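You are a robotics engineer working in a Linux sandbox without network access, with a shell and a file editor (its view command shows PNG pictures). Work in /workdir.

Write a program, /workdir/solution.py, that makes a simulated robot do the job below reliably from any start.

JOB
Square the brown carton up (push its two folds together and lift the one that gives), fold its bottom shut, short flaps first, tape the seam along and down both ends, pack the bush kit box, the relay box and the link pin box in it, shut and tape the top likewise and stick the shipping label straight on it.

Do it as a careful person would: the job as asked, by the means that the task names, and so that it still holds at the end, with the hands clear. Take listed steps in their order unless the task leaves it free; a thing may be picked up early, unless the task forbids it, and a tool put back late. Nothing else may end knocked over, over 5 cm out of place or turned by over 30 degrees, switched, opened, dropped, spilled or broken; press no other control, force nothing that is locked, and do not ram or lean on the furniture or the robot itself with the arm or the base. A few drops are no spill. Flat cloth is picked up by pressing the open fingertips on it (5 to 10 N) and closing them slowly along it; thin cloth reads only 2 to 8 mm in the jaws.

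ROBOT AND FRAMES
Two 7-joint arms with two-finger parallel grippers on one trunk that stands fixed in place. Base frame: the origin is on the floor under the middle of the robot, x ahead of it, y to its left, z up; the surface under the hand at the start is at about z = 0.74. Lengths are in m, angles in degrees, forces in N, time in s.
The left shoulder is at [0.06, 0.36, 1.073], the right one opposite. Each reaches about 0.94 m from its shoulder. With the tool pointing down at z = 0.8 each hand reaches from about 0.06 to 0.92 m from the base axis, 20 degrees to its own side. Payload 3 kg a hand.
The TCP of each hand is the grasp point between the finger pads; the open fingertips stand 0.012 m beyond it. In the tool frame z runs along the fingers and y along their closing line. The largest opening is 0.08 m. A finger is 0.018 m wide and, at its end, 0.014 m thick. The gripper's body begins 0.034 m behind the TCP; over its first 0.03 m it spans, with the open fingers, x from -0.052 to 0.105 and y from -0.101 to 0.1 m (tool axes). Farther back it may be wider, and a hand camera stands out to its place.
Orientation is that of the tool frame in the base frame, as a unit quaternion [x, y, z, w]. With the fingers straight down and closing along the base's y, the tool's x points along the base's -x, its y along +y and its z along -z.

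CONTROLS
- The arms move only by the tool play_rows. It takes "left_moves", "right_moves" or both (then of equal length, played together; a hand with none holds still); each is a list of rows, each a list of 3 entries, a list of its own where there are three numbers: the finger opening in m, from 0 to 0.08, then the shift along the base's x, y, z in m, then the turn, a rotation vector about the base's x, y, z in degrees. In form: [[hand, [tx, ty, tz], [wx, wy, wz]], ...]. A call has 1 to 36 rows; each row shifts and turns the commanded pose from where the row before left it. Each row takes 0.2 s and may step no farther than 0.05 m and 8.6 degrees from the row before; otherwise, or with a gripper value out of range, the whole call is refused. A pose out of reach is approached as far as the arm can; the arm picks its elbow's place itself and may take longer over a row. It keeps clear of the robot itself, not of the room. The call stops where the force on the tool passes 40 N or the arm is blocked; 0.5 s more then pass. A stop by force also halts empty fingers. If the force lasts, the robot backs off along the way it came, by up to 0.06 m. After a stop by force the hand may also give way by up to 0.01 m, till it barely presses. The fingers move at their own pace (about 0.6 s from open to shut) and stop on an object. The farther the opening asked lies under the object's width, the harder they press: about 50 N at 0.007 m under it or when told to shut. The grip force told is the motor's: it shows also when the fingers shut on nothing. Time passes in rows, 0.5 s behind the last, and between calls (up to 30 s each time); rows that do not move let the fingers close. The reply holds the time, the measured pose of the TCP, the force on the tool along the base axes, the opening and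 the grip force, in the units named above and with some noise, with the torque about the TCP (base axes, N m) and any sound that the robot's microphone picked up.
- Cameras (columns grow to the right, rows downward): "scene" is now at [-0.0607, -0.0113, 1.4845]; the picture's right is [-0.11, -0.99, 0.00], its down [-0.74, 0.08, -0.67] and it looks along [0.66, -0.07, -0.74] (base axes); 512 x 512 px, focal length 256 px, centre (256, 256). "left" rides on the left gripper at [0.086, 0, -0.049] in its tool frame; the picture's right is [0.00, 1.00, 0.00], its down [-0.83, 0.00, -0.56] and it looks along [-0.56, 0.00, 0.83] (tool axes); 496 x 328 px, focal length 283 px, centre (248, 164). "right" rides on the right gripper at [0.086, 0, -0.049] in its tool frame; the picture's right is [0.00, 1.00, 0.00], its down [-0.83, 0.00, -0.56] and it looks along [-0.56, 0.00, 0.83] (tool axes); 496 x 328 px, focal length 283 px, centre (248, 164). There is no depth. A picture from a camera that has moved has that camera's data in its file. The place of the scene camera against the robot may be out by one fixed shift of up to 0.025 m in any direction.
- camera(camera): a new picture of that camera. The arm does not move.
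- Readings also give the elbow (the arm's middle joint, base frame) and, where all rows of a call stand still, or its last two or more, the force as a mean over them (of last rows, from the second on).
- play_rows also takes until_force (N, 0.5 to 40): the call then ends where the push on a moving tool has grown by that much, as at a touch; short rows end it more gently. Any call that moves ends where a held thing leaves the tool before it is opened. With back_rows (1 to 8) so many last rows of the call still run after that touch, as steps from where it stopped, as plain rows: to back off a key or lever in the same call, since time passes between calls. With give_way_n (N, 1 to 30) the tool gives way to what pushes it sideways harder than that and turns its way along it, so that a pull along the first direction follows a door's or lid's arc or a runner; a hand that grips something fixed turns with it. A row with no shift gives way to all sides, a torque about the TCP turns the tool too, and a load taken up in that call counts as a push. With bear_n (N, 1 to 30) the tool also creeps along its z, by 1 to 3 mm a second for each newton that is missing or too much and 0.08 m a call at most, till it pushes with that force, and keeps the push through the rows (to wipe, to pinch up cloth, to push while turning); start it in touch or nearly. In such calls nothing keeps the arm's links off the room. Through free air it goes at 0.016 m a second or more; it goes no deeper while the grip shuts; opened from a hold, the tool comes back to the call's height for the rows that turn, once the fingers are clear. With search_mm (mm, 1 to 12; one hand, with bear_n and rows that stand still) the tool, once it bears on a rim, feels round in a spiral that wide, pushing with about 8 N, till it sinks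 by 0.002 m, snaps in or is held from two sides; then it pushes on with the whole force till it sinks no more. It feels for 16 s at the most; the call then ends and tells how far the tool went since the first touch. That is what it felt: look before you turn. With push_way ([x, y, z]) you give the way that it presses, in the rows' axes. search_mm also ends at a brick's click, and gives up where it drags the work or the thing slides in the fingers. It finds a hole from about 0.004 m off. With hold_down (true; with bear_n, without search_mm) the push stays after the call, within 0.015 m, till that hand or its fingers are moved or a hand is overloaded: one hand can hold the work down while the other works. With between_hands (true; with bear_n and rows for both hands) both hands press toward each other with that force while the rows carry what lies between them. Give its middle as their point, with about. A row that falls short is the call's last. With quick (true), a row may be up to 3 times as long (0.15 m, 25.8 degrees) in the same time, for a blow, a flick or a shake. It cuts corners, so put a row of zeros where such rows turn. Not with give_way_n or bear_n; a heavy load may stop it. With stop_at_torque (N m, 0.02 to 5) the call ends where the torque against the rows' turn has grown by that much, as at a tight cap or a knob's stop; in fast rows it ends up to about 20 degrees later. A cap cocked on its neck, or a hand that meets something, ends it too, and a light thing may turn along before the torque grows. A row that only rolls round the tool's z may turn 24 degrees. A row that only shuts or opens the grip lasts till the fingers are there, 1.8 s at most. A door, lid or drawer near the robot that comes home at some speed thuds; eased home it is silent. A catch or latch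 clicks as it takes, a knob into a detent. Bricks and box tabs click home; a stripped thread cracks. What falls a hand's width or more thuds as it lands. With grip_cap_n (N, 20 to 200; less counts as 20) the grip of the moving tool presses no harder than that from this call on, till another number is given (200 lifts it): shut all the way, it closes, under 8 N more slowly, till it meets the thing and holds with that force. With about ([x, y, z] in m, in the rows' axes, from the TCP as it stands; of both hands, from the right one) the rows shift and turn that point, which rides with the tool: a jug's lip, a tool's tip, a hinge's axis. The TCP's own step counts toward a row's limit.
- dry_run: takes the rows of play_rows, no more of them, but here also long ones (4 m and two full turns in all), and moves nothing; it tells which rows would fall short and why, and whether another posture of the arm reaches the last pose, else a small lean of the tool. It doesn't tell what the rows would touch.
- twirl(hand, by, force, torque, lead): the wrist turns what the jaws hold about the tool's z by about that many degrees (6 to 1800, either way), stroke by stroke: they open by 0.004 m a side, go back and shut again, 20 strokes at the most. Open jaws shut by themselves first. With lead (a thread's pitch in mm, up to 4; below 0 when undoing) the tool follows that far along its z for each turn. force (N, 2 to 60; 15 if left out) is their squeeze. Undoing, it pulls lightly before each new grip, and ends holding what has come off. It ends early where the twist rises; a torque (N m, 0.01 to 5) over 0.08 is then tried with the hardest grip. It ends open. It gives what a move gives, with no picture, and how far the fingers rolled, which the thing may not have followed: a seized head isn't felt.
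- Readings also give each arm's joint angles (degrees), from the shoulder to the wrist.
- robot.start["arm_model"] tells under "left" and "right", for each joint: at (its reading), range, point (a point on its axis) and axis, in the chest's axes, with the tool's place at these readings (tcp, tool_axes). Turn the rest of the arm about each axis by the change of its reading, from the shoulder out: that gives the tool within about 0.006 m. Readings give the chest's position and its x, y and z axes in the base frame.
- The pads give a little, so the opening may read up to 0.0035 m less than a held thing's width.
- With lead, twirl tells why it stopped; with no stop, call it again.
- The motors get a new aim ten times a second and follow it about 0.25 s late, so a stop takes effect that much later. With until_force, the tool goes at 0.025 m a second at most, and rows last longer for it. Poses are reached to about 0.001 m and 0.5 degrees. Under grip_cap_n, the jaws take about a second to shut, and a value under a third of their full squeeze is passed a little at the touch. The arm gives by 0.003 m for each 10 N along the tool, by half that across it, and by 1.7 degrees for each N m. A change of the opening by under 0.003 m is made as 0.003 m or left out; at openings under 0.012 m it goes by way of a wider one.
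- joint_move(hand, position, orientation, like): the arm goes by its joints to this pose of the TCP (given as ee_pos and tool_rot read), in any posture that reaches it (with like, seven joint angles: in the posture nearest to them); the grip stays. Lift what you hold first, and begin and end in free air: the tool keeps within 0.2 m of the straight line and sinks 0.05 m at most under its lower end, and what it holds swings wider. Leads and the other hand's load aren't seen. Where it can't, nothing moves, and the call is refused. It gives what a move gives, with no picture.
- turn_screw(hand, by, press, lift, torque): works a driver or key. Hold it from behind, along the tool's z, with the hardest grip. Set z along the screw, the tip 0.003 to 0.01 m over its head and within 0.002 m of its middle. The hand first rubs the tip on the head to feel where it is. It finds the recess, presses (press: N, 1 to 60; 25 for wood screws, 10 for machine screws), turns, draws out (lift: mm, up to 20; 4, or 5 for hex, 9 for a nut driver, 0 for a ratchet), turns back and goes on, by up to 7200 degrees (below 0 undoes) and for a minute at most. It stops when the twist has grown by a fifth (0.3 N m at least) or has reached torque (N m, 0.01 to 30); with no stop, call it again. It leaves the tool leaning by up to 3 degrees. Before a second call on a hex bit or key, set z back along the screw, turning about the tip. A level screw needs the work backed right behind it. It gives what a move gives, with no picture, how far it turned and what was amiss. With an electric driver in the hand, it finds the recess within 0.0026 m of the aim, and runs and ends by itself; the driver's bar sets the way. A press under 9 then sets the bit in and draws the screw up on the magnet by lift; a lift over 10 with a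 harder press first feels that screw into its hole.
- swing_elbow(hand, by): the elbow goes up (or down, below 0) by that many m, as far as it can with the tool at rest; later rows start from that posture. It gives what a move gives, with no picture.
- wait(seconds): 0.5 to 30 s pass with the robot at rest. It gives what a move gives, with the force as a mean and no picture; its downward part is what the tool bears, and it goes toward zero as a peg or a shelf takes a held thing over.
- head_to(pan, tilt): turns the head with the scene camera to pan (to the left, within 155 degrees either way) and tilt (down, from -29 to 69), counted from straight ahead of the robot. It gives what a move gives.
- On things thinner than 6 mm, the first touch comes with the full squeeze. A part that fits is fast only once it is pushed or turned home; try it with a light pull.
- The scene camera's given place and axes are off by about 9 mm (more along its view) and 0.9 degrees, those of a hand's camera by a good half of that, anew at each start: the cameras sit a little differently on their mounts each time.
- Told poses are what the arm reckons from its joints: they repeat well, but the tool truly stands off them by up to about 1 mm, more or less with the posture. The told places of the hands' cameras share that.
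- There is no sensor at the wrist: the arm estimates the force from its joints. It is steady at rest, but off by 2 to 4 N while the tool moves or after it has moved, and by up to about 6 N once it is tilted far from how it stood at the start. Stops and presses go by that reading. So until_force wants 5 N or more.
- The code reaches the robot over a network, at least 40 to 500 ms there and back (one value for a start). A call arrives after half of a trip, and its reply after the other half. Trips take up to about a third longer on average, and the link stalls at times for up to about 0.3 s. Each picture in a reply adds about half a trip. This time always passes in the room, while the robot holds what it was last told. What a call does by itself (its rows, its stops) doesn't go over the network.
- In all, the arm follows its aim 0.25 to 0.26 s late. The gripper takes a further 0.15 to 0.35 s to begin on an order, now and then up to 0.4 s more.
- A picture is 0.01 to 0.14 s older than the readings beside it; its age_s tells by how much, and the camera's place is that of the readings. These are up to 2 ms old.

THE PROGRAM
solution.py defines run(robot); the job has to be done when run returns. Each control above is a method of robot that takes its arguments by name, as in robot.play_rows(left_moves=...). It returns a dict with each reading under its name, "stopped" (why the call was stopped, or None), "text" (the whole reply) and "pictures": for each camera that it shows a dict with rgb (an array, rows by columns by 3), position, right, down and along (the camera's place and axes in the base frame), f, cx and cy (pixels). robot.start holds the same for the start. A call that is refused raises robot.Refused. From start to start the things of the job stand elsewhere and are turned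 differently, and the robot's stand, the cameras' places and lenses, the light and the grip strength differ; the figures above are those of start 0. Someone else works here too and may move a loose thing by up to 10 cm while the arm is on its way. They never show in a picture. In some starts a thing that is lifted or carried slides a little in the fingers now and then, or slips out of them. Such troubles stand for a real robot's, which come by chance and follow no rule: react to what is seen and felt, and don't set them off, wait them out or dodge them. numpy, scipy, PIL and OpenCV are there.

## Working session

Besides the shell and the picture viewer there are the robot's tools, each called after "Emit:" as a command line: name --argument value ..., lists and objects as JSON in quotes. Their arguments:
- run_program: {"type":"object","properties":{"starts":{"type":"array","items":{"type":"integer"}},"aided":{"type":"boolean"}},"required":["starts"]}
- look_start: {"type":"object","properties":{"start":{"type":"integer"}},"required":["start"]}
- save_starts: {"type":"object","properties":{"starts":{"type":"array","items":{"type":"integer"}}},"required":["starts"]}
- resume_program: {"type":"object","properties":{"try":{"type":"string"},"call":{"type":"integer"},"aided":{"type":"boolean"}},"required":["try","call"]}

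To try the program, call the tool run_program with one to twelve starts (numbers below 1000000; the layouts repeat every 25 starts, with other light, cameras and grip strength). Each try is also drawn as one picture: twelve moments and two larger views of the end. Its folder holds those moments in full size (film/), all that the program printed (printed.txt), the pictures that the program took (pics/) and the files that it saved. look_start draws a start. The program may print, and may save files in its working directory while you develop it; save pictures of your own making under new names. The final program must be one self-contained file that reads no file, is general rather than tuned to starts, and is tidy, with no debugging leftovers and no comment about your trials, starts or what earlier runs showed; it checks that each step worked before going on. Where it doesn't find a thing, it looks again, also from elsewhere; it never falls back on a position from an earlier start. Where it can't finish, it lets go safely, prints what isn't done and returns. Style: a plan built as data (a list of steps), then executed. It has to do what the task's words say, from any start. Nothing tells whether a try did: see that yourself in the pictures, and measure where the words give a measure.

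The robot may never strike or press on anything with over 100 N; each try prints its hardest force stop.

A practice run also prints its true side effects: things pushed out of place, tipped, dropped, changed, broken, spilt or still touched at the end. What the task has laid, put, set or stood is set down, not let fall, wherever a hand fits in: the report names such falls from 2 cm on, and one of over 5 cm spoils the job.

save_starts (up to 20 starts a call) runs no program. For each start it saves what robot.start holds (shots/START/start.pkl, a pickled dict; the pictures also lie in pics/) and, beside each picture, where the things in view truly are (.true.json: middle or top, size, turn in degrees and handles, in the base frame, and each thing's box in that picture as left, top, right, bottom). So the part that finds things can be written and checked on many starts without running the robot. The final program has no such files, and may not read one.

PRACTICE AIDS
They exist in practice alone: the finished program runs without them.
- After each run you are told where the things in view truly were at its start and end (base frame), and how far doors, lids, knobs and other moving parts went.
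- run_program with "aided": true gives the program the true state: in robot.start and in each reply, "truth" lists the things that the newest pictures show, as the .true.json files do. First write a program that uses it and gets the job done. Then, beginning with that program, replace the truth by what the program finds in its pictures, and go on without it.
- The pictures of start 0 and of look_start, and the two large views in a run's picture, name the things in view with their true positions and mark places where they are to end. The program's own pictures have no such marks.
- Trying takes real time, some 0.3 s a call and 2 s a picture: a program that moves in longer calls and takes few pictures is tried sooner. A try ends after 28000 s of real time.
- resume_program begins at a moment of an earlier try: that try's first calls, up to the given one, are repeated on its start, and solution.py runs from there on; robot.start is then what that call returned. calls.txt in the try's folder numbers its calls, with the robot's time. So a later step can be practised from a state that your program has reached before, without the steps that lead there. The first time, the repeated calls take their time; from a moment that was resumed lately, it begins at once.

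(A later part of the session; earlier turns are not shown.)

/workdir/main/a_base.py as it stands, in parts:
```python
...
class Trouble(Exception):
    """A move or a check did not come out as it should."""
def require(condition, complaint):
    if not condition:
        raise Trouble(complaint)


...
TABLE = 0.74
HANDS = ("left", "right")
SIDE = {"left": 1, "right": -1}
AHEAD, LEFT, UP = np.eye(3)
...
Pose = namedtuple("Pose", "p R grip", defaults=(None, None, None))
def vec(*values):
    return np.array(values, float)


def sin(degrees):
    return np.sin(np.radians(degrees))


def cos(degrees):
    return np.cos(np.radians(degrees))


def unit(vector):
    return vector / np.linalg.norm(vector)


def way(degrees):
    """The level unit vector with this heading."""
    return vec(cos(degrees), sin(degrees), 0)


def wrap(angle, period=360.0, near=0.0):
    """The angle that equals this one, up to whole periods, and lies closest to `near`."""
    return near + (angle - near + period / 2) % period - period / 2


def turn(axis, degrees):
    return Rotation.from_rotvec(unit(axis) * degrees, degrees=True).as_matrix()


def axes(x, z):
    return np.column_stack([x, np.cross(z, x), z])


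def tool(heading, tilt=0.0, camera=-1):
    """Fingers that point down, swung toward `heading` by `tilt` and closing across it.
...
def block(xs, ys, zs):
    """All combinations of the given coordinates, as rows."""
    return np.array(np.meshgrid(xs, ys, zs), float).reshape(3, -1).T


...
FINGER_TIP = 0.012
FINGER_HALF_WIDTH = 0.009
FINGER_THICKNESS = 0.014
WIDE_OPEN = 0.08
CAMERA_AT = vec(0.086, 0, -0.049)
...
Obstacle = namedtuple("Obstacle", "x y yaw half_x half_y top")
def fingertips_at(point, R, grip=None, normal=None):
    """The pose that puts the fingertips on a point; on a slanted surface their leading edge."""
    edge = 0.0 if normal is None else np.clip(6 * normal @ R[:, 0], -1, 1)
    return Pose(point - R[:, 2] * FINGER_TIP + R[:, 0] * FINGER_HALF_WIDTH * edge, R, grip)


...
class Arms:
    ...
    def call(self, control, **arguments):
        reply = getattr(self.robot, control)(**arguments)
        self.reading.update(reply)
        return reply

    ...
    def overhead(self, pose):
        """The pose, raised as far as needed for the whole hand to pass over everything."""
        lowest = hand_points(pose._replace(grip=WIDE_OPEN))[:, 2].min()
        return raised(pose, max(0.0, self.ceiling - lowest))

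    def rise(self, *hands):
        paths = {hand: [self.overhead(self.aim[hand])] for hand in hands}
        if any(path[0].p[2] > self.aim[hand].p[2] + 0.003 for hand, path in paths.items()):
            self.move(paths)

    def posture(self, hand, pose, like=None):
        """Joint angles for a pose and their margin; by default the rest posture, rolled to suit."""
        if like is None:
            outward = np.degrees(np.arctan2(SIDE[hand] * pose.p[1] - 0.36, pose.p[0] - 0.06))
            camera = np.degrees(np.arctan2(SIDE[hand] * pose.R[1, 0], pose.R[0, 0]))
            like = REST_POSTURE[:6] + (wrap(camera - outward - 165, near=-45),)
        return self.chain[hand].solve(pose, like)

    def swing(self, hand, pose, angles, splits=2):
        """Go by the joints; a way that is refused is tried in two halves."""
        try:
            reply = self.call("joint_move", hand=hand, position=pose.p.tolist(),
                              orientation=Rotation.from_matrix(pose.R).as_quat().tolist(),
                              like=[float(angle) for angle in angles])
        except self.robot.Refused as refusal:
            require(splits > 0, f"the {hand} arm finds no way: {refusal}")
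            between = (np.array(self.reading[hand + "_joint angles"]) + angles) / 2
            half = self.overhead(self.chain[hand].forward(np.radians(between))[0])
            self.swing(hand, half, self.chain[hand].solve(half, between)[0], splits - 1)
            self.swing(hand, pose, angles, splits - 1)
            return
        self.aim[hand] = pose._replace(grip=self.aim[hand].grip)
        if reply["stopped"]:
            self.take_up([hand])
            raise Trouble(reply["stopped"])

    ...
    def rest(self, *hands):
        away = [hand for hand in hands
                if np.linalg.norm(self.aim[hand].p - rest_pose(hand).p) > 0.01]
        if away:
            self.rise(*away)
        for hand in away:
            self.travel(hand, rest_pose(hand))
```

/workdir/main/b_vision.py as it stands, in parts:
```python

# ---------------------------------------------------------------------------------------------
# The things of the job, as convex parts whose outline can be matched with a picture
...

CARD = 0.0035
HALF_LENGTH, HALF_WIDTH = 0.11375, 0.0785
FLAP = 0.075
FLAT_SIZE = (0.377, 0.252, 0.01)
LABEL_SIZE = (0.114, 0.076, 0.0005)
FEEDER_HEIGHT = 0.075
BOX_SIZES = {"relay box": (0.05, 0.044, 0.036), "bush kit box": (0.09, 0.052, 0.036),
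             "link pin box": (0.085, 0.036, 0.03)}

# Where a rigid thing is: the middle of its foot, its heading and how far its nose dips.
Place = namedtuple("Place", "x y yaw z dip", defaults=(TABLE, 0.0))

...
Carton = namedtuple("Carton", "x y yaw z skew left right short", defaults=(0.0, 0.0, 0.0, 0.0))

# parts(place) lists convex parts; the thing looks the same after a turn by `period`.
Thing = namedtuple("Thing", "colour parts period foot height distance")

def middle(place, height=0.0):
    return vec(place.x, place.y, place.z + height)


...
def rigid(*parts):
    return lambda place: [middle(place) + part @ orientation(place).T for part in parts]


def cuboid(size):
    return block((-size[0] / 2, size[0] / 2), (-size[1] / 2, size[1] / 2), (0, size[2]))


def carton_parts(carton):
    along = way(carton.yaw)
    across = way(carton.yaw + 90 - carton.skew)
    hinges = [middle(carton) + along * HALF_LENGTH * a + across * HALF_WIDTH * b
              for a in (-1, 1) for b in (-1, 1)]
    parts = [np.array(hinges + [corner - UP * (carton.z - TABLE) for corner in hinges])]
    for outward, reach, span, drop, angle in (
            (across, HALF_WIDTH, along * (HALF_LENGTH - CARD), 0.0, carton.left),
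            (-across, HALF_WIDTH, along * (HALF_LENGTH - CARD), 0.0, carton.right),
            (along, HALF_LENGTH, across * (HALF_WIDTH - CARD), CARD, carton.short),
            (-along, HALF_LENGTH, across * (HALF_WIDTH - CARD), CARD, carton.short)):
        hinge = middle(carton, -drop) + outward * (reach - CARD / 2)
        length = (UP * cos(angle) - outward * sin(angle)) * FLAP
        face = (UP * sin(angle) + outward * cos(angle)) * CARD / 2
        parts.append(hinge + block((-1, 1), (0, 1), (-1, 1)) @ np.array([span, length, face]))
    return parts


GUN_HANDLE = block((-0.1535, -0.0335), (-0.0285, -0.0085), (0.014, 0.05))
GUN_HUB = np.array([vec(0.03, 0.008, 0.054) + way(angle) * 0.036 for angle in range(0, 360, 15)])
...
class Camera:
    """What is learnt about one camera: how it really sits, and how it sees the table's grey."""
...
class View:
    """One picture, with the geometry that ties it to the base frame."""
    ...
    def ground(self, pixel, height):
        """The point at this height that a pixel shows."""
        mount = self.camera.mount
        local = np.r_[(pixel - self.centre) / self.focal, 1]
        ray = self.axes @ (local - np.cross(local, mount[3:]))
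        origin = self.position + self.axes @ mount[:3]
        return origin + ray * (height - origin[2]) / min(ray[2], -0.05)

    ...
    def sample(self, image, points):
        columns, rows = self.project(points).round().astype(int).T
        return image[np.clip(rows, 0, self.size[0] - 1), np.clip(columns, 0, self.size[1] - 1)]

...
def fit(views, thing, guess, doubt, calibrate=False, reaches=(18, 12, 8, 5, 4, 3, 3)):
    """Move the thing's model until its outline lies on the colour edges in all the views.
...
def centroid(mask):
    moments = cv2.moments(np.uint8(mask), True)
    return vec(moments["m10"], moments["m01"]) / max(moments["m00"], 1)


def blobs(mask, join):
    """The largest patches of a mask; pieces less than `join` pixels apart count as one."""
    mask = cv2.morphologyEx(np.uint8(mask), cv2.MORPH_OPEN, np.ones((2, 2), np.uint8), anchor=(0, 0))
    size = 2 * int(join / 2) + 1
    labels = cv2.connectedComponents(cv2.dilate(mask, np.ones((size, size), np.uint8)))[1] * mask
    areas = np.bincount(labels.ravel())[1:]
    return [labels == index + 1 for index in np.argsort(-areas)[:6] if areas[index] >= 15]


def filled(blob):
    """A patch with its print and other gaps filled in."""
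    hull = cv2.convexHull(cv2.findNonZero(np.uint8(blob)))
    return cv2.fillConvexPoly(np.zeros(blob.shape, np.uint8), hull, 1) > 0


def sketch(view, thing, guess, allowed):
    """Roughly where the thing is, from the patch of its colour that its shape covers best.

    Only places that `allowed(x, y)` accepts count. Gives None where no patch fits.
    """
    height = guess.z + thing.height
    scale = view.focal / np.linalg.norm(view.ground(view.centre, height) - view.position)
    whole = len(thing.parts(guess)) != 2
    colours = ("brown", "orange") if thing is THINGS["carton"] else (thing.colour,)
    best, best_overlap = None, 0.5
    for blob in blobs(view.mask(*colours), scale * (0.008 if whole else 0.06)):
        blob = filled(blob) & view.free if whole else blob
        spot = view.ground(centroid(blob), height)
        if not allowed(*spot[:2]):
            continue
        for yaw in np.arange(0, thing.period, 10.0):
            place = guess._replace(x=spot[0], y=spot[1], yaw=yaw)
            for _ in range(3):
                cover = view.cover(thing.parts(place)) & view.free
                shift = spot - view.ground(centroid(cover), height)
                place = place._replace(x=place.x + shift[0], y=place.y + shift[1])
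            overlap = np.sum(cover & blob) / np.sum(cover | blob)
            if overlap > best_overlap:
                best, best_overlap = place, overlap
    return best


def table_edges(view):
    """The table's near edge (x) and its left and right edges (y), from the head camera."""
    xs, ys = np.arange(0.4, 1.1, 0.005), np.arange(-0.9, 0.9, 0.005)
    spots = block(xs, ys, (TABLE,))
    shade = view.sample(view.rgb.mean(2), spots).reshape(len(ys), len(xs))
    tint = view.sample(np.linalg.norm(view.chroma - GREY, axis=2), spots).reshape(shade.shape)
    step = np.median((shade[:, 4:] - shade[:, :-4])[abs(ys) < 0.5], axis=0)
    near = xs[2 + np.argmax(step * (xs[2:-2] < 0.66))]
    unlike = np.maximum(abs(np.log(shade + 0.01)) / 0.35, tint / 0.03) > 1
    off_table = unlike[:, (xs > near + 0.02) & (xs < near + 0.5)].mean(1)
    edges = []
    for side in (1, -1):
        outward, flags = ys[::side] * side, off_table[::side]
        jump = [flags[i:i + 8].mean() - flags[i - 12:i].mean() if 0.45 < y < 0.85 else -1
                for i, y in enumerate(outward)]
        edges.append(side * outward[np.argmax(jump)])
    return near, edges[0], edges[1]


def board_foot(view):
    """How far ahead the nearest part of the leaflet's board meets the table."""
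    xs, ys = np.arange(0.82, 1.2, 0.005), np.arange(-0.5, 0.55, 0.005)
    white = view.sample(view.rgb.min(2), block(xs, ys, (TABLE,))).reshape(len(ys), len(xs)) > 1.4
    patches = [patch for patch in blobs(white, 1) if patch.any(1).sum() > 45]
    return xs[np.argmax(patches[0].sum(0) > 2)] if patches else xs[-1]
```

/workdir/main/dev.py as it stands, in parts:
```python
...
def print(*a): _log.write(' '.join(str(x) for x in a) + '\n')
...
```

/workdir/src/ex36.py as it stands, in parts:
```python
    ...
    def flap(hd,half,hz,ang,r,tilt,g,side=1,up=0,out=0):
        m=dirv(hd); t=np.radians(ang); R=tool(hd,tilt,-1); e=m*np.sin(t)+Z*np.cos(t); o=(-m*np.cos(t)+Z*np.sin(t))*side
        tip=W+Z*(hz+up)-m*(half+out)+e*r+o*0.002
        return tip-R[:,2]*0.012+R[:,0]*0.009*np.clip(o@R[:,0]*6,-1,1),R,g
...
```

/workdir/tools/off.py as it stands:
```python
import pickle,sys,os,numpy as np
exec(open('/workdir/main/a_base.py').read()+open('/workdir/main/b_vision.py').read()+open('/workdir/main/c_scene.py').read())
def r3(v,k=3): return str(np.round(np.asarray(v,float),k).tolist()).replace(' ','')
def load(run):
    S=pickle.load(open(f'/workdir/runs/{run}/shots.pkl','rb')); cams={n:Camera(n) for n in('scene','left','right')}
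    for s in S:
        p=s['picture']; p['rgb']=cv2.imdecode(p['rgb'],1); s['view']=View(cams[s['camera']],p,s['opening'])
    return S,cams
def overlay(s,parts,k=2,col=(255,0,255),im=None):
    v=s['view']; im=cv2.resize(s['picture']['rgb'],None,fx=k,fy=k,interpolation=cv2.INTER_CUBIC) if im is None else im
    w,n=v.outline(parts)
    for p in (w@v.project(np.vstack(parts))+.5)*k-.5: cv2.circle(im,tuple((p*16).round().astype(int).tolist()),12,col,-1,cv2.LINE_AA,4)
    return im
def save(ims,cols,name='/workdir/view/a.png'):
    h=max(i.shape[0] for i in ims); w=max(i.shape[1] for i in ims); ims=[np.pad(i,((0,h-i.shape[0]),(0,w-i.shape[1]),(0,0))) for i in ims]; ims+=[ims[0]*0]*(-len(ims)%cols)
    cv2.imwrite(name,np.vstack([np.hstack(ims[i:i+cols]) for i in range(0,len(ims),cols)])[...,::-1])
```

View /workdir/view/a.png

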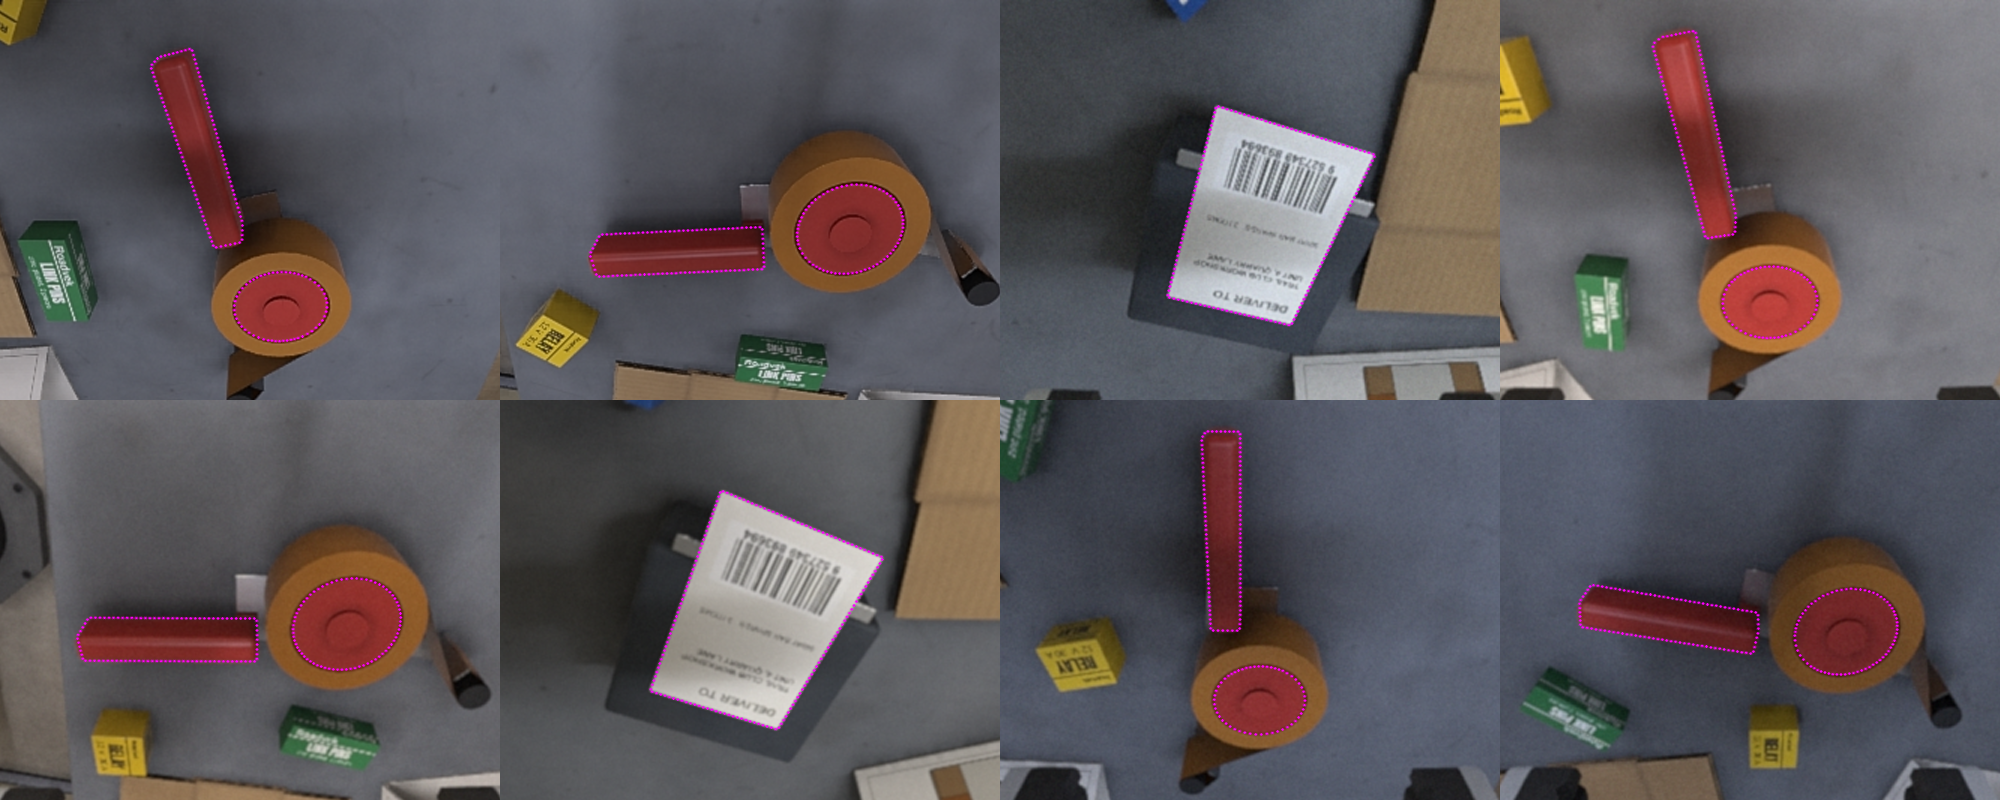

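```bash
cd /workdir && python - <<'E'
s=open('main/b_vision.py').read()
def rep(a,b,new):
    global s
    i=s.index(a); j=s.index(b,i) if b else len(s); s=s[:i]+new+s[j:]
rep("CARD = 0.0035","# Where a rigid thing is",'''CARD = 0.0035
HALF_LENGTH, HALF_WIDTH = 0.11375, 0.0785
FLAP = 0.075
FEEDER_HEIGHT = 0.075
HALF_LABEL = (0.057, 0.038)

# Each box's size along the hand's heading, between the jaws and upward.
BOX_SIZES = {"relay box": (0.044, 0.05, 0.036), "bush kit box": (0.09, 0.052, 0.036),
             "link pin box": (0.085, 0.036, 0.03)}

''')
rep("# parts(place) lists","def middle",'''# parts(place) lists convex parts; the thing looks the same after a turn by `period`. A camera
# aims `height` over its foot from `distance`. Its blocks are (x, y, half x, half y, height).
Thing = namedtuple("Thing", "colour parts period foot height distance blocks")


''')
rep("def cuboid","def carton_parts",'''def flat_panels():
    """The upper faces of the flat carton's four walls and of their flaps."""
    panels = []
    for first, last, reach in (((-0.185, 0.0033), (0.035, 0.0033), 0.1268),
                               ((0.035, 0.0033), (0.185, 0.0085), 0.1252),
                               ((-0.035, 0.0098), (0.185, 0.0098), 0.1268),
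                               ((-0.185, 0.0046), (-0.035, 0.0098), 0.1252)):
        for more, half in ((0.0015, 0.0505), (-0.0025, reach)):
            panels.append(np.array([(x + end * more, y, z) for y in (-half, half)
                                    for end, (x, z) in ((-1, first), (1, last))]))
    return panels


def box_thing(colour, size):
    x, y, height = size[0] / 2, size[1] / 2, size[2]
    return Thing(colour, rigid(block((-x, x), (-y, y), (0.002, height - 0.0013))), 180, TABLE,
                 0.02, 0.24, [(0, 0, x, y, height)])


''')
rep("GUN_HANDLE =","# ----------",'''GUN_HANDLE = block((-0.1503, -0.0229), (-0.027, -0.006), (0.015, 0.0416))
GUN_HUB = np.array([vec(0.0363, 0.0099, 0.0533) + way(k) * 0.036 for k in range(0, 360, 15)])
GUN_GRIP = vec(-0.06, -0.0165, 0.032)
GUN_ROLLER = vec(0.141, -0.048, 0.029)

THINGS = {
    "flat carton": Thing("brown", rigid(*flat_panels()), 180, TABLE, 0.01, 0.5,
                         [(0, 0, 0.188, 0.127, 0.013)]),
    "carton": Thing("brown", carton_parts, 180, None, -0.04, 0.46, []),
    "tape gun": Thing("red", rigid(GUN_HANDLE, GUN_HUB), 360, TABLE, 0.045, 0.32,
                      [(-0.087, -0.0165, 0.066, 0.012, 0.044), (0.036, 0.008, 0.055, 0.055, 0.058),
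                       (0.11, -0.035, 0.044, 0.028, 0.058)]),
    "label": Thing("white", rigid(block((-0.057, 0.057), (-0.038, 0.038), (0,))), 180,
                   TABLE + FEEDER_HEIGHT, 0.0, 0.24,
                   [(0.027, 0, 0.06, 0.059, FEEDER_HEIGHT), (0, 0, *HALF_LABEL, FEEDER_HEIGHT)]),
    "relay box": box_thing("yellow", BOX_SIZES["relay box"]),
    "bush kit box": box_thing("blue", BOX_SIZES["bush kit box"]),
    "link pin box": box_thing("green", BOX_SIZES["link pin box"]),
}


''')
rep("def blobs","def filled",'''def blobs(mask, join):
    """The patches of a mask, largest first; pieces less than `join` pixels apart count as one."""
    mask = np.uint8(cv2.blur(np.float32(mask), (3, 3)) > 0.4)
    size = 2 * int(join / 2) + 1
    labels = cv2.connectedComponents(cv2.dilate(mask, np.ones((size, size), np.uint8)))[1] * mask
    areas = np.bincount(labels.ravel())[1:]
    return [labels == index + 1 for index in np.argsort(-areas)[:20] if areas[index] >= 15]


''')
rep("def sketch","def table_edges",'''def sketch(view, name, guess, allowed):
    """Roughly where the thing is, from the patch of its colour that its shape covers best.

    Only places that `allowed(x, y)` accepts count. Gives None where no patch fits.
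    """
    thing = THINGS[name]
    height = guess.z + thing.height
    scale = view.focal / np.linalg.norm(view.ground(view.centre, height) - view.position)
    colours = ("brown", "orange") if name == "carton" else (thing.colour,)
    best, best_overlap = None, 0.5
    for blob in blobs(view.mask(*colours), scale * (0.06 if name == "tape gun" else 0.008)):
        blob = blob if name == "tape gun" else filled(blob) & view.free
        spot = view.ground(centroid(blob), height)
        if not allowed(*spot[:2]):
            continue
        place = guess._replace(x=spot[0], y=spot[1])
        for yaw in np.arange(0, thing.period, 10.0):
            place = place._replace(yaw=yaw)
            for _ in range(2):
                cover = view.cover(thing.parts(place)) & view.free
                shift = (spot - view.ground(centroid(cover), height)) * cover.any()
                place = place._replace(x=place.x + shift[0], y=place.y + shift[1])
            cover = view.cover(thing.parts(place)) & view.free
            overlap = np.sum(cover & blob) / np.sum(cover | blob)
            if overlap > best_overlap:
                best, best_overlap = place, overlap
            if overlap < 0.15 and thing.period == 180:
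                break
    return best


''')
rep("def board_foot",None,'''def board_foot(view):
    """Where the leaflet's board meets the table: how far ahead, and from which y to which."""
    xs, ys = np.arange(0.82, 1.25, 0.005), np.arange(-0.5, 0.55, 0.005)
    white = view.sample(view.rgb.min(2), block(xs, ys, (TABLE,))).reshape(len(ys), len(xs)) > 1.4
    patches = [patch for patch in blobs(white, 1) if patch.any(1).sum() > 45]
    if not patches:
        return xs[-1], ys[0], ys[-1]
    first = np.argmax(patches[0].sum(0) > 2)
    span = ys[patches[0][:, first:first + 24].any(1)]
    return xs[first], span.min(), span.max()
''')
open('main/b_vision.py','w').write(s)
E
cat > main/c_scene.py <<'E'


# ---------------------------------------------------------------------------------------------
# Finding things
# ---------------------------------------------------------------------------------------------

CARTON_DOUBT = dict(x=0.03, y=0.03, yaw=15, skew=6, left=20, right=20, short=20)


def vantage(target, side, distance, slant=32):
    """The hand pose whose camera sees the target from that side, `slant` off the vertical."""
    R = tool(side + 180, slant - 32)
    eye = target + distance * (way(side) * sin(slant) + UP * cos(slant))
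    return Pose(eye - R @ CAMERA_AT, R, WIDE_OPEN)


def blocks_of(name, place):
    return [Obstacle(*(middle(place) + way(place.yaw) * x + way(place.yaw + 90) * y)[:2],
                     place.yaw, half_x, half_y, TABLE + height)
            for x, y, half_x, half_y, height in THINGS[name].blocks]


def rim_of(name, place):
    """Points round the foot of a thing."""
    ring = np.array([(a, b, 0) for a, b, _ in block(*[np.linspace(-1, 1, 9)] * 2, (0,))
                     if max(abs(a), abs(b)) == 1])
    return np.vstack([vec(item.x, item.y, TABLE)
                      + ring * (item.half_x, item.half_y, 0) @ turn(UP, item.yaw).T
                      for item in blocks_of(name, place)])


class Scene:
    """Looks for the things on the table and keeps track of where they are."""

    def __init__(self, arms):
        self.arms = arms
        self.cameras = {name: Camera(name) for name in ("scene",) + HANDS}
        self.places = {}
        self.carton = None
        self.views = []
        self.near, self.left, self.right = 0.45, 0.8, -0.8
        self.board = (1.1, -0.3, 0.3)

    def snap(self, name):
        picture = self.arms.call("camera", camera=name)["pictures"][name]
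        opening = self.arms.opening(name) if name in HANDS else None
        return View(self.cameras[name], picture, opening)

    def overview(self):
        self.arms.rest(*HANDS)
        return self.snap("scene")

    def view_of(self, hand, target, side, distance, slant=32):
        """A picture of the target from that side, or from a flatter angle where it is far off."""
        poses = [vantage(target, side, distance, slant + more) for more in (0, 12, 24)]
        poses.append(vantage(target, 180, distance, slant + 24))
        self.arms.reach(hand, next((p for p in poses if self.arms.can_reach(hand, p)), poses[-1]))
        return self.snap(hand)

    def on_table(self, x, y, margin=0.0):
        return self.near + margin < x < 1.1 and self.right + margin < y < self.left - margin

    def obstacles(self, *ignored):
        foot, low, high = self.board
        found = [Obstacle(foot + 0.1 + 0.4 * height, (low + high) / 2, 0, 0.1, (high - low) / 2,
                          TABLE + height + 0.04) for height in np.arange(0, 0.26, 0.04)]
        for name, place in self.places.items():
            if name not in ignored:
                found += blocks_of(name, place)
        return found

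    def spot(self, name, view, around=None):
        """Where the thing seems to be in one picture, or None."""
        def allowed(x, y):
            close = around is None or np.hypot(x - around.x, y - around.y) < 0.16
            return close and self.on_table(x, y, -0.03)

        guess = self.carton if name == "carton" else Place(0, 0, 0, THINGS[name].foot)
        place = sketch(view, name, guess, allowed)
        usual = {"flat carton": -90, "carton": guess.yaw}.get(name, 0)
        return place and place._replace(yaw=wrap(place.yaw, THINGS[name].period, usual))

    def search(self, name):
        """Find a thing roughly: with the head camera, or else from over parts of the table."""
        place = self.spot(name, self.overview())
        for hand in HANDS:
            for y in (0.1, 0.35, 0.55):
                if place is None:
                    target = vec(0.76, y * SIDE[hand], TABLE)
                    place = self.spot(name, self.view_of(hand, target, 180, 0.48))
            self.arms.rest(hand)
        require(place is not None, f"the {name} is not to be seen")
        return place

    def inspect(self, name, hand, side=180):
        """Measure a thing from close by; look elsewhere if it is no longer where it was."""
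        thing = THINGS[name]
        for _ in range(4):
            known = self.places.pop(name, None) or self.search(name)
            view = self.view_of(hand, middle(known, thing.height), side, thing.distance)
            place = self.spot(name, view, known)
            if place is None:
                continue
            place, share = fit([view], thing, place, dict(x=0.02, y=0.02, yaw=15))
            if share > 0.5:
                self.places[name] = place
                if np.hypot(place.x - known.x, place.y - known.y) < 0.04:
                    return place
        raise Trouble(f"the {name} cannot be made out")

    def inspect_carton(self, **expected):
        """Measure the squared-up carton and its flaps, from both sides."""
        thing = THINGS["carton"]
        self.carton = self.carton._replace(**expected)
        for attempt in range(3):
            guess = self.search("carton") if attempt else self.carton
            self.arms.rise(*HANDS)
            self.views = [self.view_of(hand, middle(guess, thing.height), 125 * SIDE[hand],
                                       thing.distance, 36) for hand in HANDS]
            carton, share = fit(self.views, thing, guess, CARTON_DOUBT)
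            if share > 0.6:
                self.carton = carton
                return carton
        raise Trouble("the carton cannot be made out")

    def calibrate(self):
        """Learn how the three cameras sit, from the flat carton's outline in several pictures."""
        name, doubt = "flat carton", dict(x=0.05, y=0.05, yaw=15)
        flat = self.search(name)
        views = [self.snap("scene")]
        views += [self.view_of(hand, middle(flat), 90 * SIDE[hand], 0.52) for hand in HANDS]
        flat, _ = fit(views, THINGS[name], self.spot(name, views[1]) or flat, doubt, True)
        for hand, other in (HANDS[::-1], HANDS):
            self.arms.rest(other)
            corner = middle(flat) - way(flat.yaw) * 0.15 * SIDE[hand] - way(flat.yaw + 90) * 0.09
            views += [self.view_of(hand, corner, side * SIDE[hand], 0.24) for side in (180, 20)]
        flat, share = fit(views, THINGS[name], flat, doubt, True)
        require(share > 0.75, "the flat carton's outline is unclear")
        self.places[name] = flat

    def survey(self):
        """Find the table's edges, the leaflet's board and all the things of the job."""
        self.arms.call("head_to", pan=0, tilt=42)
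        self.calibrate()
        view = self.overview()
        self.near, self.left, self.right = table_edges(view)
        self.board = board_foot(view)
        for name in (*BOX_SIZES, "tape gun", "label"):
            place = self.spot(name, view) or self.search(name)
            doubt = dict(x=0.005, y=0.005, yaw=8)
            self.places[name] = fit([view], THINGS[name], place, doubt, reaches=(3, 2))[0]
        self.inspect("label", "right")
        self.arms.rest("right")
E
cat > main/d_poses.py <<'E'


# ---------------------------------------------------------------------------------------------
# Hand poses for the work on the carton
# ---------------------------------------------------------------------------------------------

# The height of the upper long flaps' hinges while the carton stands upside down, and upright.
HINGES = {"bottom": TABLE + 0.1775, "top": TABLE + 0.1035}

# The seam's heading for taping and labelling, at which both arms reach well.
TAPING = 25.0

# Joint angles near those that each kind of work needs.
POSTURES = {
    "end on": {"left": (2, 10, -9, 111, 73, 96, -93), "right": (5, 10, -2, 112, 77, 88, -91)},
    "long flaps": {"left": (-12, 16, 26, 123, 60, 45, -124), "right": (20, 45, 0, 70, 30, 70, -60)},
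    "turning": {"left": (20, 25, -10, 115, 80, 45, -120), "right": (10, 55, 5, 60, 40, 80, -110)},
    "holding": {"right": (0, 55, 48, 72, -45, 50, 25)},
    "label": {"left": (0, 45, 0, 60, 0, 100, -150), "right": (10, 48, -2, 85, 80, 9, 4)},
}

# Stages of opening the flat carton: the angle between its two lower walls, how far the longer
# one is lifted, the squeeze, the left and right tool's tilt, and how far the push has moved
# from the fingers' sides to their tips. The carton is sheared past square, as it springs back.
OPENING = [(2, 0, -15, 0, 0, 0), (2, 0, 6, 0, 0, 0), (2, 0, 28, 0, 0, 0), (6, 0, 28, 0, 0, 0),
           (12, 0, 20, 0, 0, 0), (25, 0, 12, 0, 0, 0), (40, 6, 9, 3, 3, 0), (55, 16, 8, 8, 10, 0),
           (70, 27, 7, 12, 16, 0), (90, 34, 7, 20, 22, 0), (105, 39, 7, 32, 32, 0),
           (120, 42, 7, 48, 48, 0.3), (135, 43, 8, 65, 65, 0.7), (135, 43, 12, 80, 80, 1)]


def opening_pose(flat, hand, stage):
    """Fingers on one fold of the flat carton, pushing it toward the other fold."""
    angle, lift, squeeze, left_tilt, right_tilt, tips = stage
    along = way(flat.yaw)
    knee = middle(flat, 0.003) + along * 0.035 - way(flat.yaw + 90) * 0.008
    short = along * cos(angle - lift) + UP * sin(angle - lift)
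    left = knee + 0.22 * (UP * sin(lift) - along * cos(lift)) + 0.006 * tips * short
    right = knee + (0.15 - 0.006 * tips) * short
    push = unit(right - left) * squeeze / 1700
    if hand == "left":
        fold, R, depth = left + push, tool(flat.yaw, left_tilt), 0.0105
    else:
        fold, R, depth = right - push, tool(flat.yaw + 180, right_tilt), 0.0052
    return Pose(fold + R @ vec(0.009 * (1 - tips), 0, -depth * (1 - tips) - 0.014 * tips), R, 0.04)


def end_on_pose(carton, hand, lower, upper, depth):
    """Fingers that reach in over one end of a carton whose seam runs from right to left.

    The two fingers are given as (inward, upward) from the hinge of the near long flap.
    """
    inward, across = -SIDE[hand] * way(carton.yaw), way(carton.yaw - 90)
    hinge = (middle(carton) - way(carton.yaw - 90 - carton.skew) * 0.0755
             + inward * (depth - 0.11))
    first, second = (hinge + across * a + UP * b for a, b in (lower, upper))
    away = unit(np.cross(second - first, inward)) * SIDE[hand]
    R = axes(-(away * cos(15) + inward * sin(15)), inward * cos(15) - away * sin(15))
    opening = np.clip(np.linalg.norm(second - first) - FINGER_THICKNESS, 0, WIDE_OPEN)
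    return Pose((first + second) / 2 - R[:, 2] * 0.006, R, opening)


def flap_pose(carton, hand, angle, radius=0.06, tilt=55, inside=False):
    """Fingertips on the hand's long flap, with that flap folded in by `angle` from upright."""
    heading = carton.yaw - 90 * SIDE[hand]
    inward = way(heading)
    normal = (UP * sin(angle) - inward * cos(angle)) * (-1 if inside else 1)
    point = (middle(carton) - inward * 0.076 + normal * 0.002
             + (inward * sin(angle) + UP * cos(angle)) * radius)
    return fingertips_at(point, tool(heading, tilt), 0.06 if inside else WIDE_OPEN, normal)


def on_top(carton, along, across=0.0, height=0.0):
    """A point over the shut flaps, counted from the middle of the seam."""
    return middle(carton, 0.001 + height) + way(carton.yaw) * along + way(carton.yaw + 90) * across


def taping_pose(carton, along, height, lean, slip=0.0):
    """The hand that holds the gun with its roller there, leaning forward by `lean`."""
    ahead = way(carton.yaw)
    nose = -UP * cos(lean) - ahead * sin(lean)
    gun = axes(nose, way(carton.yaw + 90))
    return Pose(on_top(carton, along, 0, height) + gun @ (GUN_GRIP - GUN_ROLLER) - nose * slip,
                gun @ tool(0))


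def clamping_pose(hand, point, yaw, roll, tilt, press):
    """Fingertips on one long wall, opposite those of the other hand, rolled about their line."""
    frame = turn(UP, yaw) @ turn(LEFT, roll)
    R = tool(-90 * SIDE[hand], 90 - tilt)
    wall = HALF_WIDTH - press + FINGER_HALF_WIDTH * abs(sin(tilt))
    return Pose(point + frame @ (LEFT * SIDE[hand] * wall - R[:, 2] * FINGER_TIP), frame @ R, 0.07)


def label_pose(point, heading, pitch, grip=None):
    """Fingertips at a point, one over the other, pointing along the heading and down."""
    R = axes(way(heading + 90), way(heading) * cos(pitch) - UP * sin(pitch))
    return fingertips_at(point, R, grip)


def lowest_poses(x, y):
    """The poses that come closest to other things, when the carton is worked on at this place."""
    def upright(yaw):
        return Carton(x, y, yaw, HINGES["top"])

    poses = [taping_pose(upright(TAPING), 0.14, -0.069, lean)._replace(grip=0.02)
             for lean in (48, 30)]
    for hand in HANDS:
        poses += [end_on_pose(upright(90), hand, (0.058, 0.02), (-0.006, 0.06), -0.05),
                  end_on_pose(upright(90), hand, (0.058, 0.005), (-0.023, 0.052), 0.024),
                  flap_pose(upright(0), hand, -65, tilt=40),
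                  flap_pose(upright(TAPING), hand, -25),
                  clamping_pose(hand, vec(x + 0.045, y, TABLE + 0.085), 0, 180, -14, -0.03),
                  clamping_pose(hand, vec(x - 0.04, y, TABLE + 0.15), TAPING, 0, 12, -0.03)]
    return poses
E
python - <<'E'
s=open('/workdir/main/a_base.py').read()
s=s.replace('''    def swing(self, hand''','''    def can_reach(self, hand, pose, like=None):
        """Whether the arm gets to the pose, and to the place overhead of it."""
        return all(self.posture(hand, goal, like)[1] > 5 for goal in (pose, self.overhead(pose)))

    def swing(self, hand''')
open('/workdir/main/a_base.py','w').write(s)
E
cat > /tmp/t4.py <<'E'
exec(open('/workdir/tools/off.py').read()+open('/workdir/main/d_poses.py').read())
import time
for r in ['054_start0','054_start2']+['055_start%d'%k for k in(3,8,12,19)]:
    S,c=load(r); sc=Scene(None); s=S[0]; o=[]; t0=time.time()
    for n in THINGS:
        if n!='carton': p=sc.spot(n,s['view']); o.append(n[:4]+(r3(p[:3],2) if p else 'MISS'))
    print(r,*o,r3(board_foot(s['view']),2),'%.1f'%(time.time()-t0)); o=[]
    for s in S:
        n=s['step']
        if n in THINGS:
            t0=time.time(); p=sc.spot(n,s['view']); t=s['truth'].get({'tape gun':'red tape gun','label':'shipping label'}.get(n,n))
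            o.append(n[:4]+('MISS' if p is None else r3([(p.x-t['centre'][0])*1e3,(p.y-t['centre'][1])*1e3,wrap(p.yaw-t['yaw']-90*(n in('label','relay box')),180)],0))+'%.1f'%(time.time()-t0))
    print('   ',*o)
# old-vs-new pose checks
import re
u=way(-86); v=np.cross(UP,u); C=vec(0.692,0.0445,0.9175)
def hand(s,a,bb,depth):
    e=u*s; m=v; H=C-e*0.11-m*0.0755+e*depth; Pa=H+m*a[0]+UP*a[1]; Pb=H+m*bb[0]+UP*bb[1]; y=unit(Pb-Pa); up=np.cross(y,e); up*=np.sign(up[2]); t=15
    z=e*cos(t)-up*sin(t); x=-(up*cos(t)+e*sin(t)); return (Pa+Pb)/2-z*0.006,axes(x,z)
for h in HANDS:
    a=end_on_pose(Carton(.692,.0445,94,.9175),h,(.058,.005),(-.023,.052),.024); b=hand(SIDE[h],(.058,.005),(-.023,.052),.024); print(r3(a.p-b[0]),r3(abs(a.R-b[1]).max()))
d=way(25); psi=20; gx=-UP*cos(psi)-d*sin(psi); gy=-(d*cos(psi)-UP*sin(psi)); G=np.column_stack([gx,gy,np.cross(gx,gy)])
a=taping_pose(Carton(.7,.06,25,.9175),.03,.012,psi); print(r3(a.p-(vec(.7,.06,.9185+.012)+d*.03+G@vec(-.201,.0315,.003))),r3(abs(a.R-G@tool(0)).max()))
E
python /tmp/t4.py
```

```text
054_start0 flat[0.72,-0.02,-100.0] tape[0.85,0.4,0.0] labe[0.95,-0.28,20.0] rela[0.66,0.24,-60.0] bush[0.82,-0.34,0.0] link[0.85,0.26,0.0] [0.98,-0.02,0.26] 0.9
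    rela[-4.0,-1.0,-2.0]0.1 bush[-9.0,-2.0,-5.0]0.1 link[-4.0,-1.0,0.0]0.1 tape[6.0,-0.0,4.0]0.1
054_start2 flat[0.73,-0.09,-110.0] tape[0.87,0.38,-10.0] labe[0.89,-0.33,-30.0] rela[0.64,0.2,0.0] bush[0.69,-0.36,30.0] link[0.76,0.21,20.0] [1.07,-0.24,0.25] 0.8
    rela[-3.0,-5.0,-4.0]0.1 bush[2.0,6.0,-1.0]0.1 link[-3.0,-6.0,1.0]0.1 tape[9.0,-3.0,8.0]0.1 labe[-1.0,13.0,7.0]0.0
055_start3 flat[0.77,-0.08,-90.0] tape[0.82,0.33,10.0] labe[0.77,-0.35,-20.0] rela[0.61,0.17,-90.0] bush[0.62,-0.39,40.0] linkMISS [0.94,-0.33,0.12] 0.9
    rela[6.0,3.0,4.0]0.1 rela[3.0,-4.0,4.0]0.1 link[6.0,4.0,1.0]0.1 link[2.0,-3.0,1.0]0.1 tape[13.0,3.0,-3.0]0.1 tape[9.0,-2.0,-3.0]0.1 bush[1.0,5.0,1.0]0.1 bush[-4.0,3.0,1.0]0.1 labe[1.0,5.0,-3.0]0.1
055_start8 flat[0.75,-0.13,-90.0] tape[0.76,0.3,10.0] labe[0.86,-0.42,-20.0] rela[0.63,0.13,-80.0] bush[0.72,-0.5,70.0] link[0.82,0.16,0.0] [0.92,-0.16,0.14] 1.2
    rela[-4.0,-1.0,-6.0]0.1 rela[-1.0,3.0,4.0]0.1 link[-3.0,-1.0,-2.0]0.1 link[-2.0,2.0,-2.0]0.1 tape[2.0,-1.0,0.0]0.1 tape[3.0,3.0,0.0]0.1 bush[0.0,-0.0,-1.0]0.1 bush[0.0,-0.0,-1.0]0.1 labe[0.0,4.0,2.0]0.0
055_start12 flat[0.72,-0.01,-70.0] tape[0.83,0.41,0.0] labe[0.72,-0.29,10.0] rela[0.84,0.26,-80.0] bush[0.59,-0.29,-70.0] link[0.65,0.26,-20.0] [0.98,-0.2,0.26] 0.8
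    rela[-5.0,-2.0,-1.0]0.1 rela[-3.0,4.0,-1.0]0.1 link[-4.0,-1.0,0.0]0.1 link[-3.0,3.0,0.0]0.1 tape[-4.0,-1.0,1.0]0.1 tape[1.0,4.0,1.0]0.1 bush[2.0,-3.0,-1.0]0.1 bush[7.0,-1.0,-11.0]0.1 labe[1.0,0.0,-3.0]0.1
055_start19 flat[0.73,0.0,-80.0] tape[0.86,0.5,-10.0] labe[0.8,-0.28,-10.0] rela[0.76,0.28,-70.0] bush[0.65,-0.31,80.0] link[0.59,0.29,-90.0] [0.98,-0.1,0.37] 0.8
    rela[-5.0,-5.0,-4.0]0.1 rela[-6.0,4.0,-4.0]0.1 link[-5.0,-5.0,0.0]0.1 link[-6.0,4.0,0.0]0.1 tape[-0.0,-6.0,-1.0]0.1 tape[1.0,3.0,-1.0]0.1 bush[1.0,4.0,-4.0]0.1 bush[-1.0,1.0,-4.0]0.1 labe[2.0,6.0,-4.0]0.1
[0.0,-0.0,0.0] 0.0
[0.0,0.0,0.0] 0.0
[0.0,0.0,0.0] 0.0
```

```bash
cd /workdir && cat > tools/lay.py <<'E'
import json,glob,numpy as np
def layout(s):
    T={}
    for f in sorted(glob.glob(f'/workdir/shots/{s}/pics/*.true.json')):
        d=json.load(open(f))
        for t in (d['things'] if isinstance(d,dict) else d): T[t['name']]=t
    return T
if __name__=='__main__':
  for s in range(25):
    T=layout(s); o=[]
    for n in('relay box','link pin box','bush kit box','red tape gun','shipping label','carton leaflet'):
        t=T.get(n)
        if t: c=t['centre']; o.append('%.2f,%.2f,%d'%(c[0],c[1],(t['yaw']+90*(n=='shipping label')+90)%180-90)+('!%.2f'%np.hypot(c[0]-.06,abs(c[1])-.36) if 'box' in n and np.hypot(c[0]-.06,abs(c[1])-.36)>.77 else ''))
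        else: o.append('-')
    print(s,' '.join(o))
E
python tools/lay.py
```

```text
0 0.65,0.24,52 0.82,0.27,-10 0.81,-0.33,5 0.82,0.40,-4 0.93,-0.28,19 -
1 0.68,0.29,-75 0.92,0.28,4!0.86 0.68,-0.26,34 - 0.80,-0.26,10 -
2 0.59,0.19,64 0.70,0.19,19 0.64,-0.34,31 - 0.82,-0.31,-27 -
3 0.59,0.15,56 0.80,0.14,-1!0.78 0.62,-0.41,39 0.78,0.30,13 0.76,-0.36,-17 -
4 0.57,0.24,89 0.90,0.13,-82!0.87 0.67,-0.24,60 - 0.80,-0.29,20 -
5 0.68,0.20,-86 0.77,0.19,25 0.72,-0.38,-42 0.76,0.34,11 0.85,-0.29,-22 -
6 0.76,0.19,26 0.89,0.07,-82!0.88 0.62,-0.33,-90 0.80,0.34,-4 0.87,-0.23,25 -
7 0.66,0.20,73 0.78,0.20,21 0.74,-0.32,-16 0.84,0.36,-10 0.89,-0.31,-30 -
8 0.59,0.12,-84 0.78,0.16,-8 0.67,-0.48,71 0.71,0.28,10 0.80,-0.40,-22 -
9 0.59,0.05,12 0.70,0.07,-28 0.68,-0.53,-90 - 0.82,-0.48,0 -
10 0.55,0.26,-89 0.85,0.27,-7!0.80 0.65,-0.24,79 0.72,0.44,4 0.88,-0.20,22 -
11 0.58,0.20,-32 0.75,0.21,-11 0.70,-0.33,-84 0.74,0.35,-4 0.88,-0.24,-26 -
12 0.83,0.23,-79!0.78 0.65,0.23,-30 0.58,-0.31,-69 0.81,0.37,-1 0.71,-0.31,13 -
13 0.82,0.28,-20 0.70,0.28,19 0.72,-0.30,-69 - 0.84,-0.26,-16 -
14 0.64,0.27,87 0.84,0.29,3!0.79 0.63,-0.22,0 0.80,0.46,-8 0.75,-0.28,19 -
15 0.59,0.30,-57 0.75,0.31,-20 0.63,-0.26,77 0.83,0.43,4 0.88,-0.23,-15 -
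16 0.58,0.17,-7 0.81,0.23,-13 0.73,-0.39,-83 - 0.84,-0.27,-20 -
17 0.61,0.21,-13 0.73,0.24,6 0.61,-0.27,42 0.73,0.37,-3 0.84,-0.30,-14 -
18 0.59,0.28,27 0.80,0.28,-6 0.62,-0.25,-70 0.77,0.46,-5 0.71,-0.25,-2 -
19 0.72,0.25,14 0.55,0.26,-90 0.62,-0.31,74 - 0.76,-0.28,-16 -
20 0.92,0.15,-22!0.89 0.62,0.32,56 0.70,-0.30,22 - 0.87,-0.14,-31 -
21 0.64,0.15,82 0.78,0.12,13 0.66,-0.36,-88 0.74,0.27,10 0.80,-0.39,0 -
22 0.60,0.19,-74 0.82,0.22,-1!0.78 0.72,-0.43,-54 0.73,0.36,13 0.88,-0.31,-26 -
23 0.56,0.20,-71 0.65,0.28,1 0.70,-0.28,-24 - 0.82,-0.20,-23 -
24 0.61,0.34,-81 0.82,0.31,-25 0.62,-0.25,80 0.74,0.46,2 0.87,-0.17,-27 -
```

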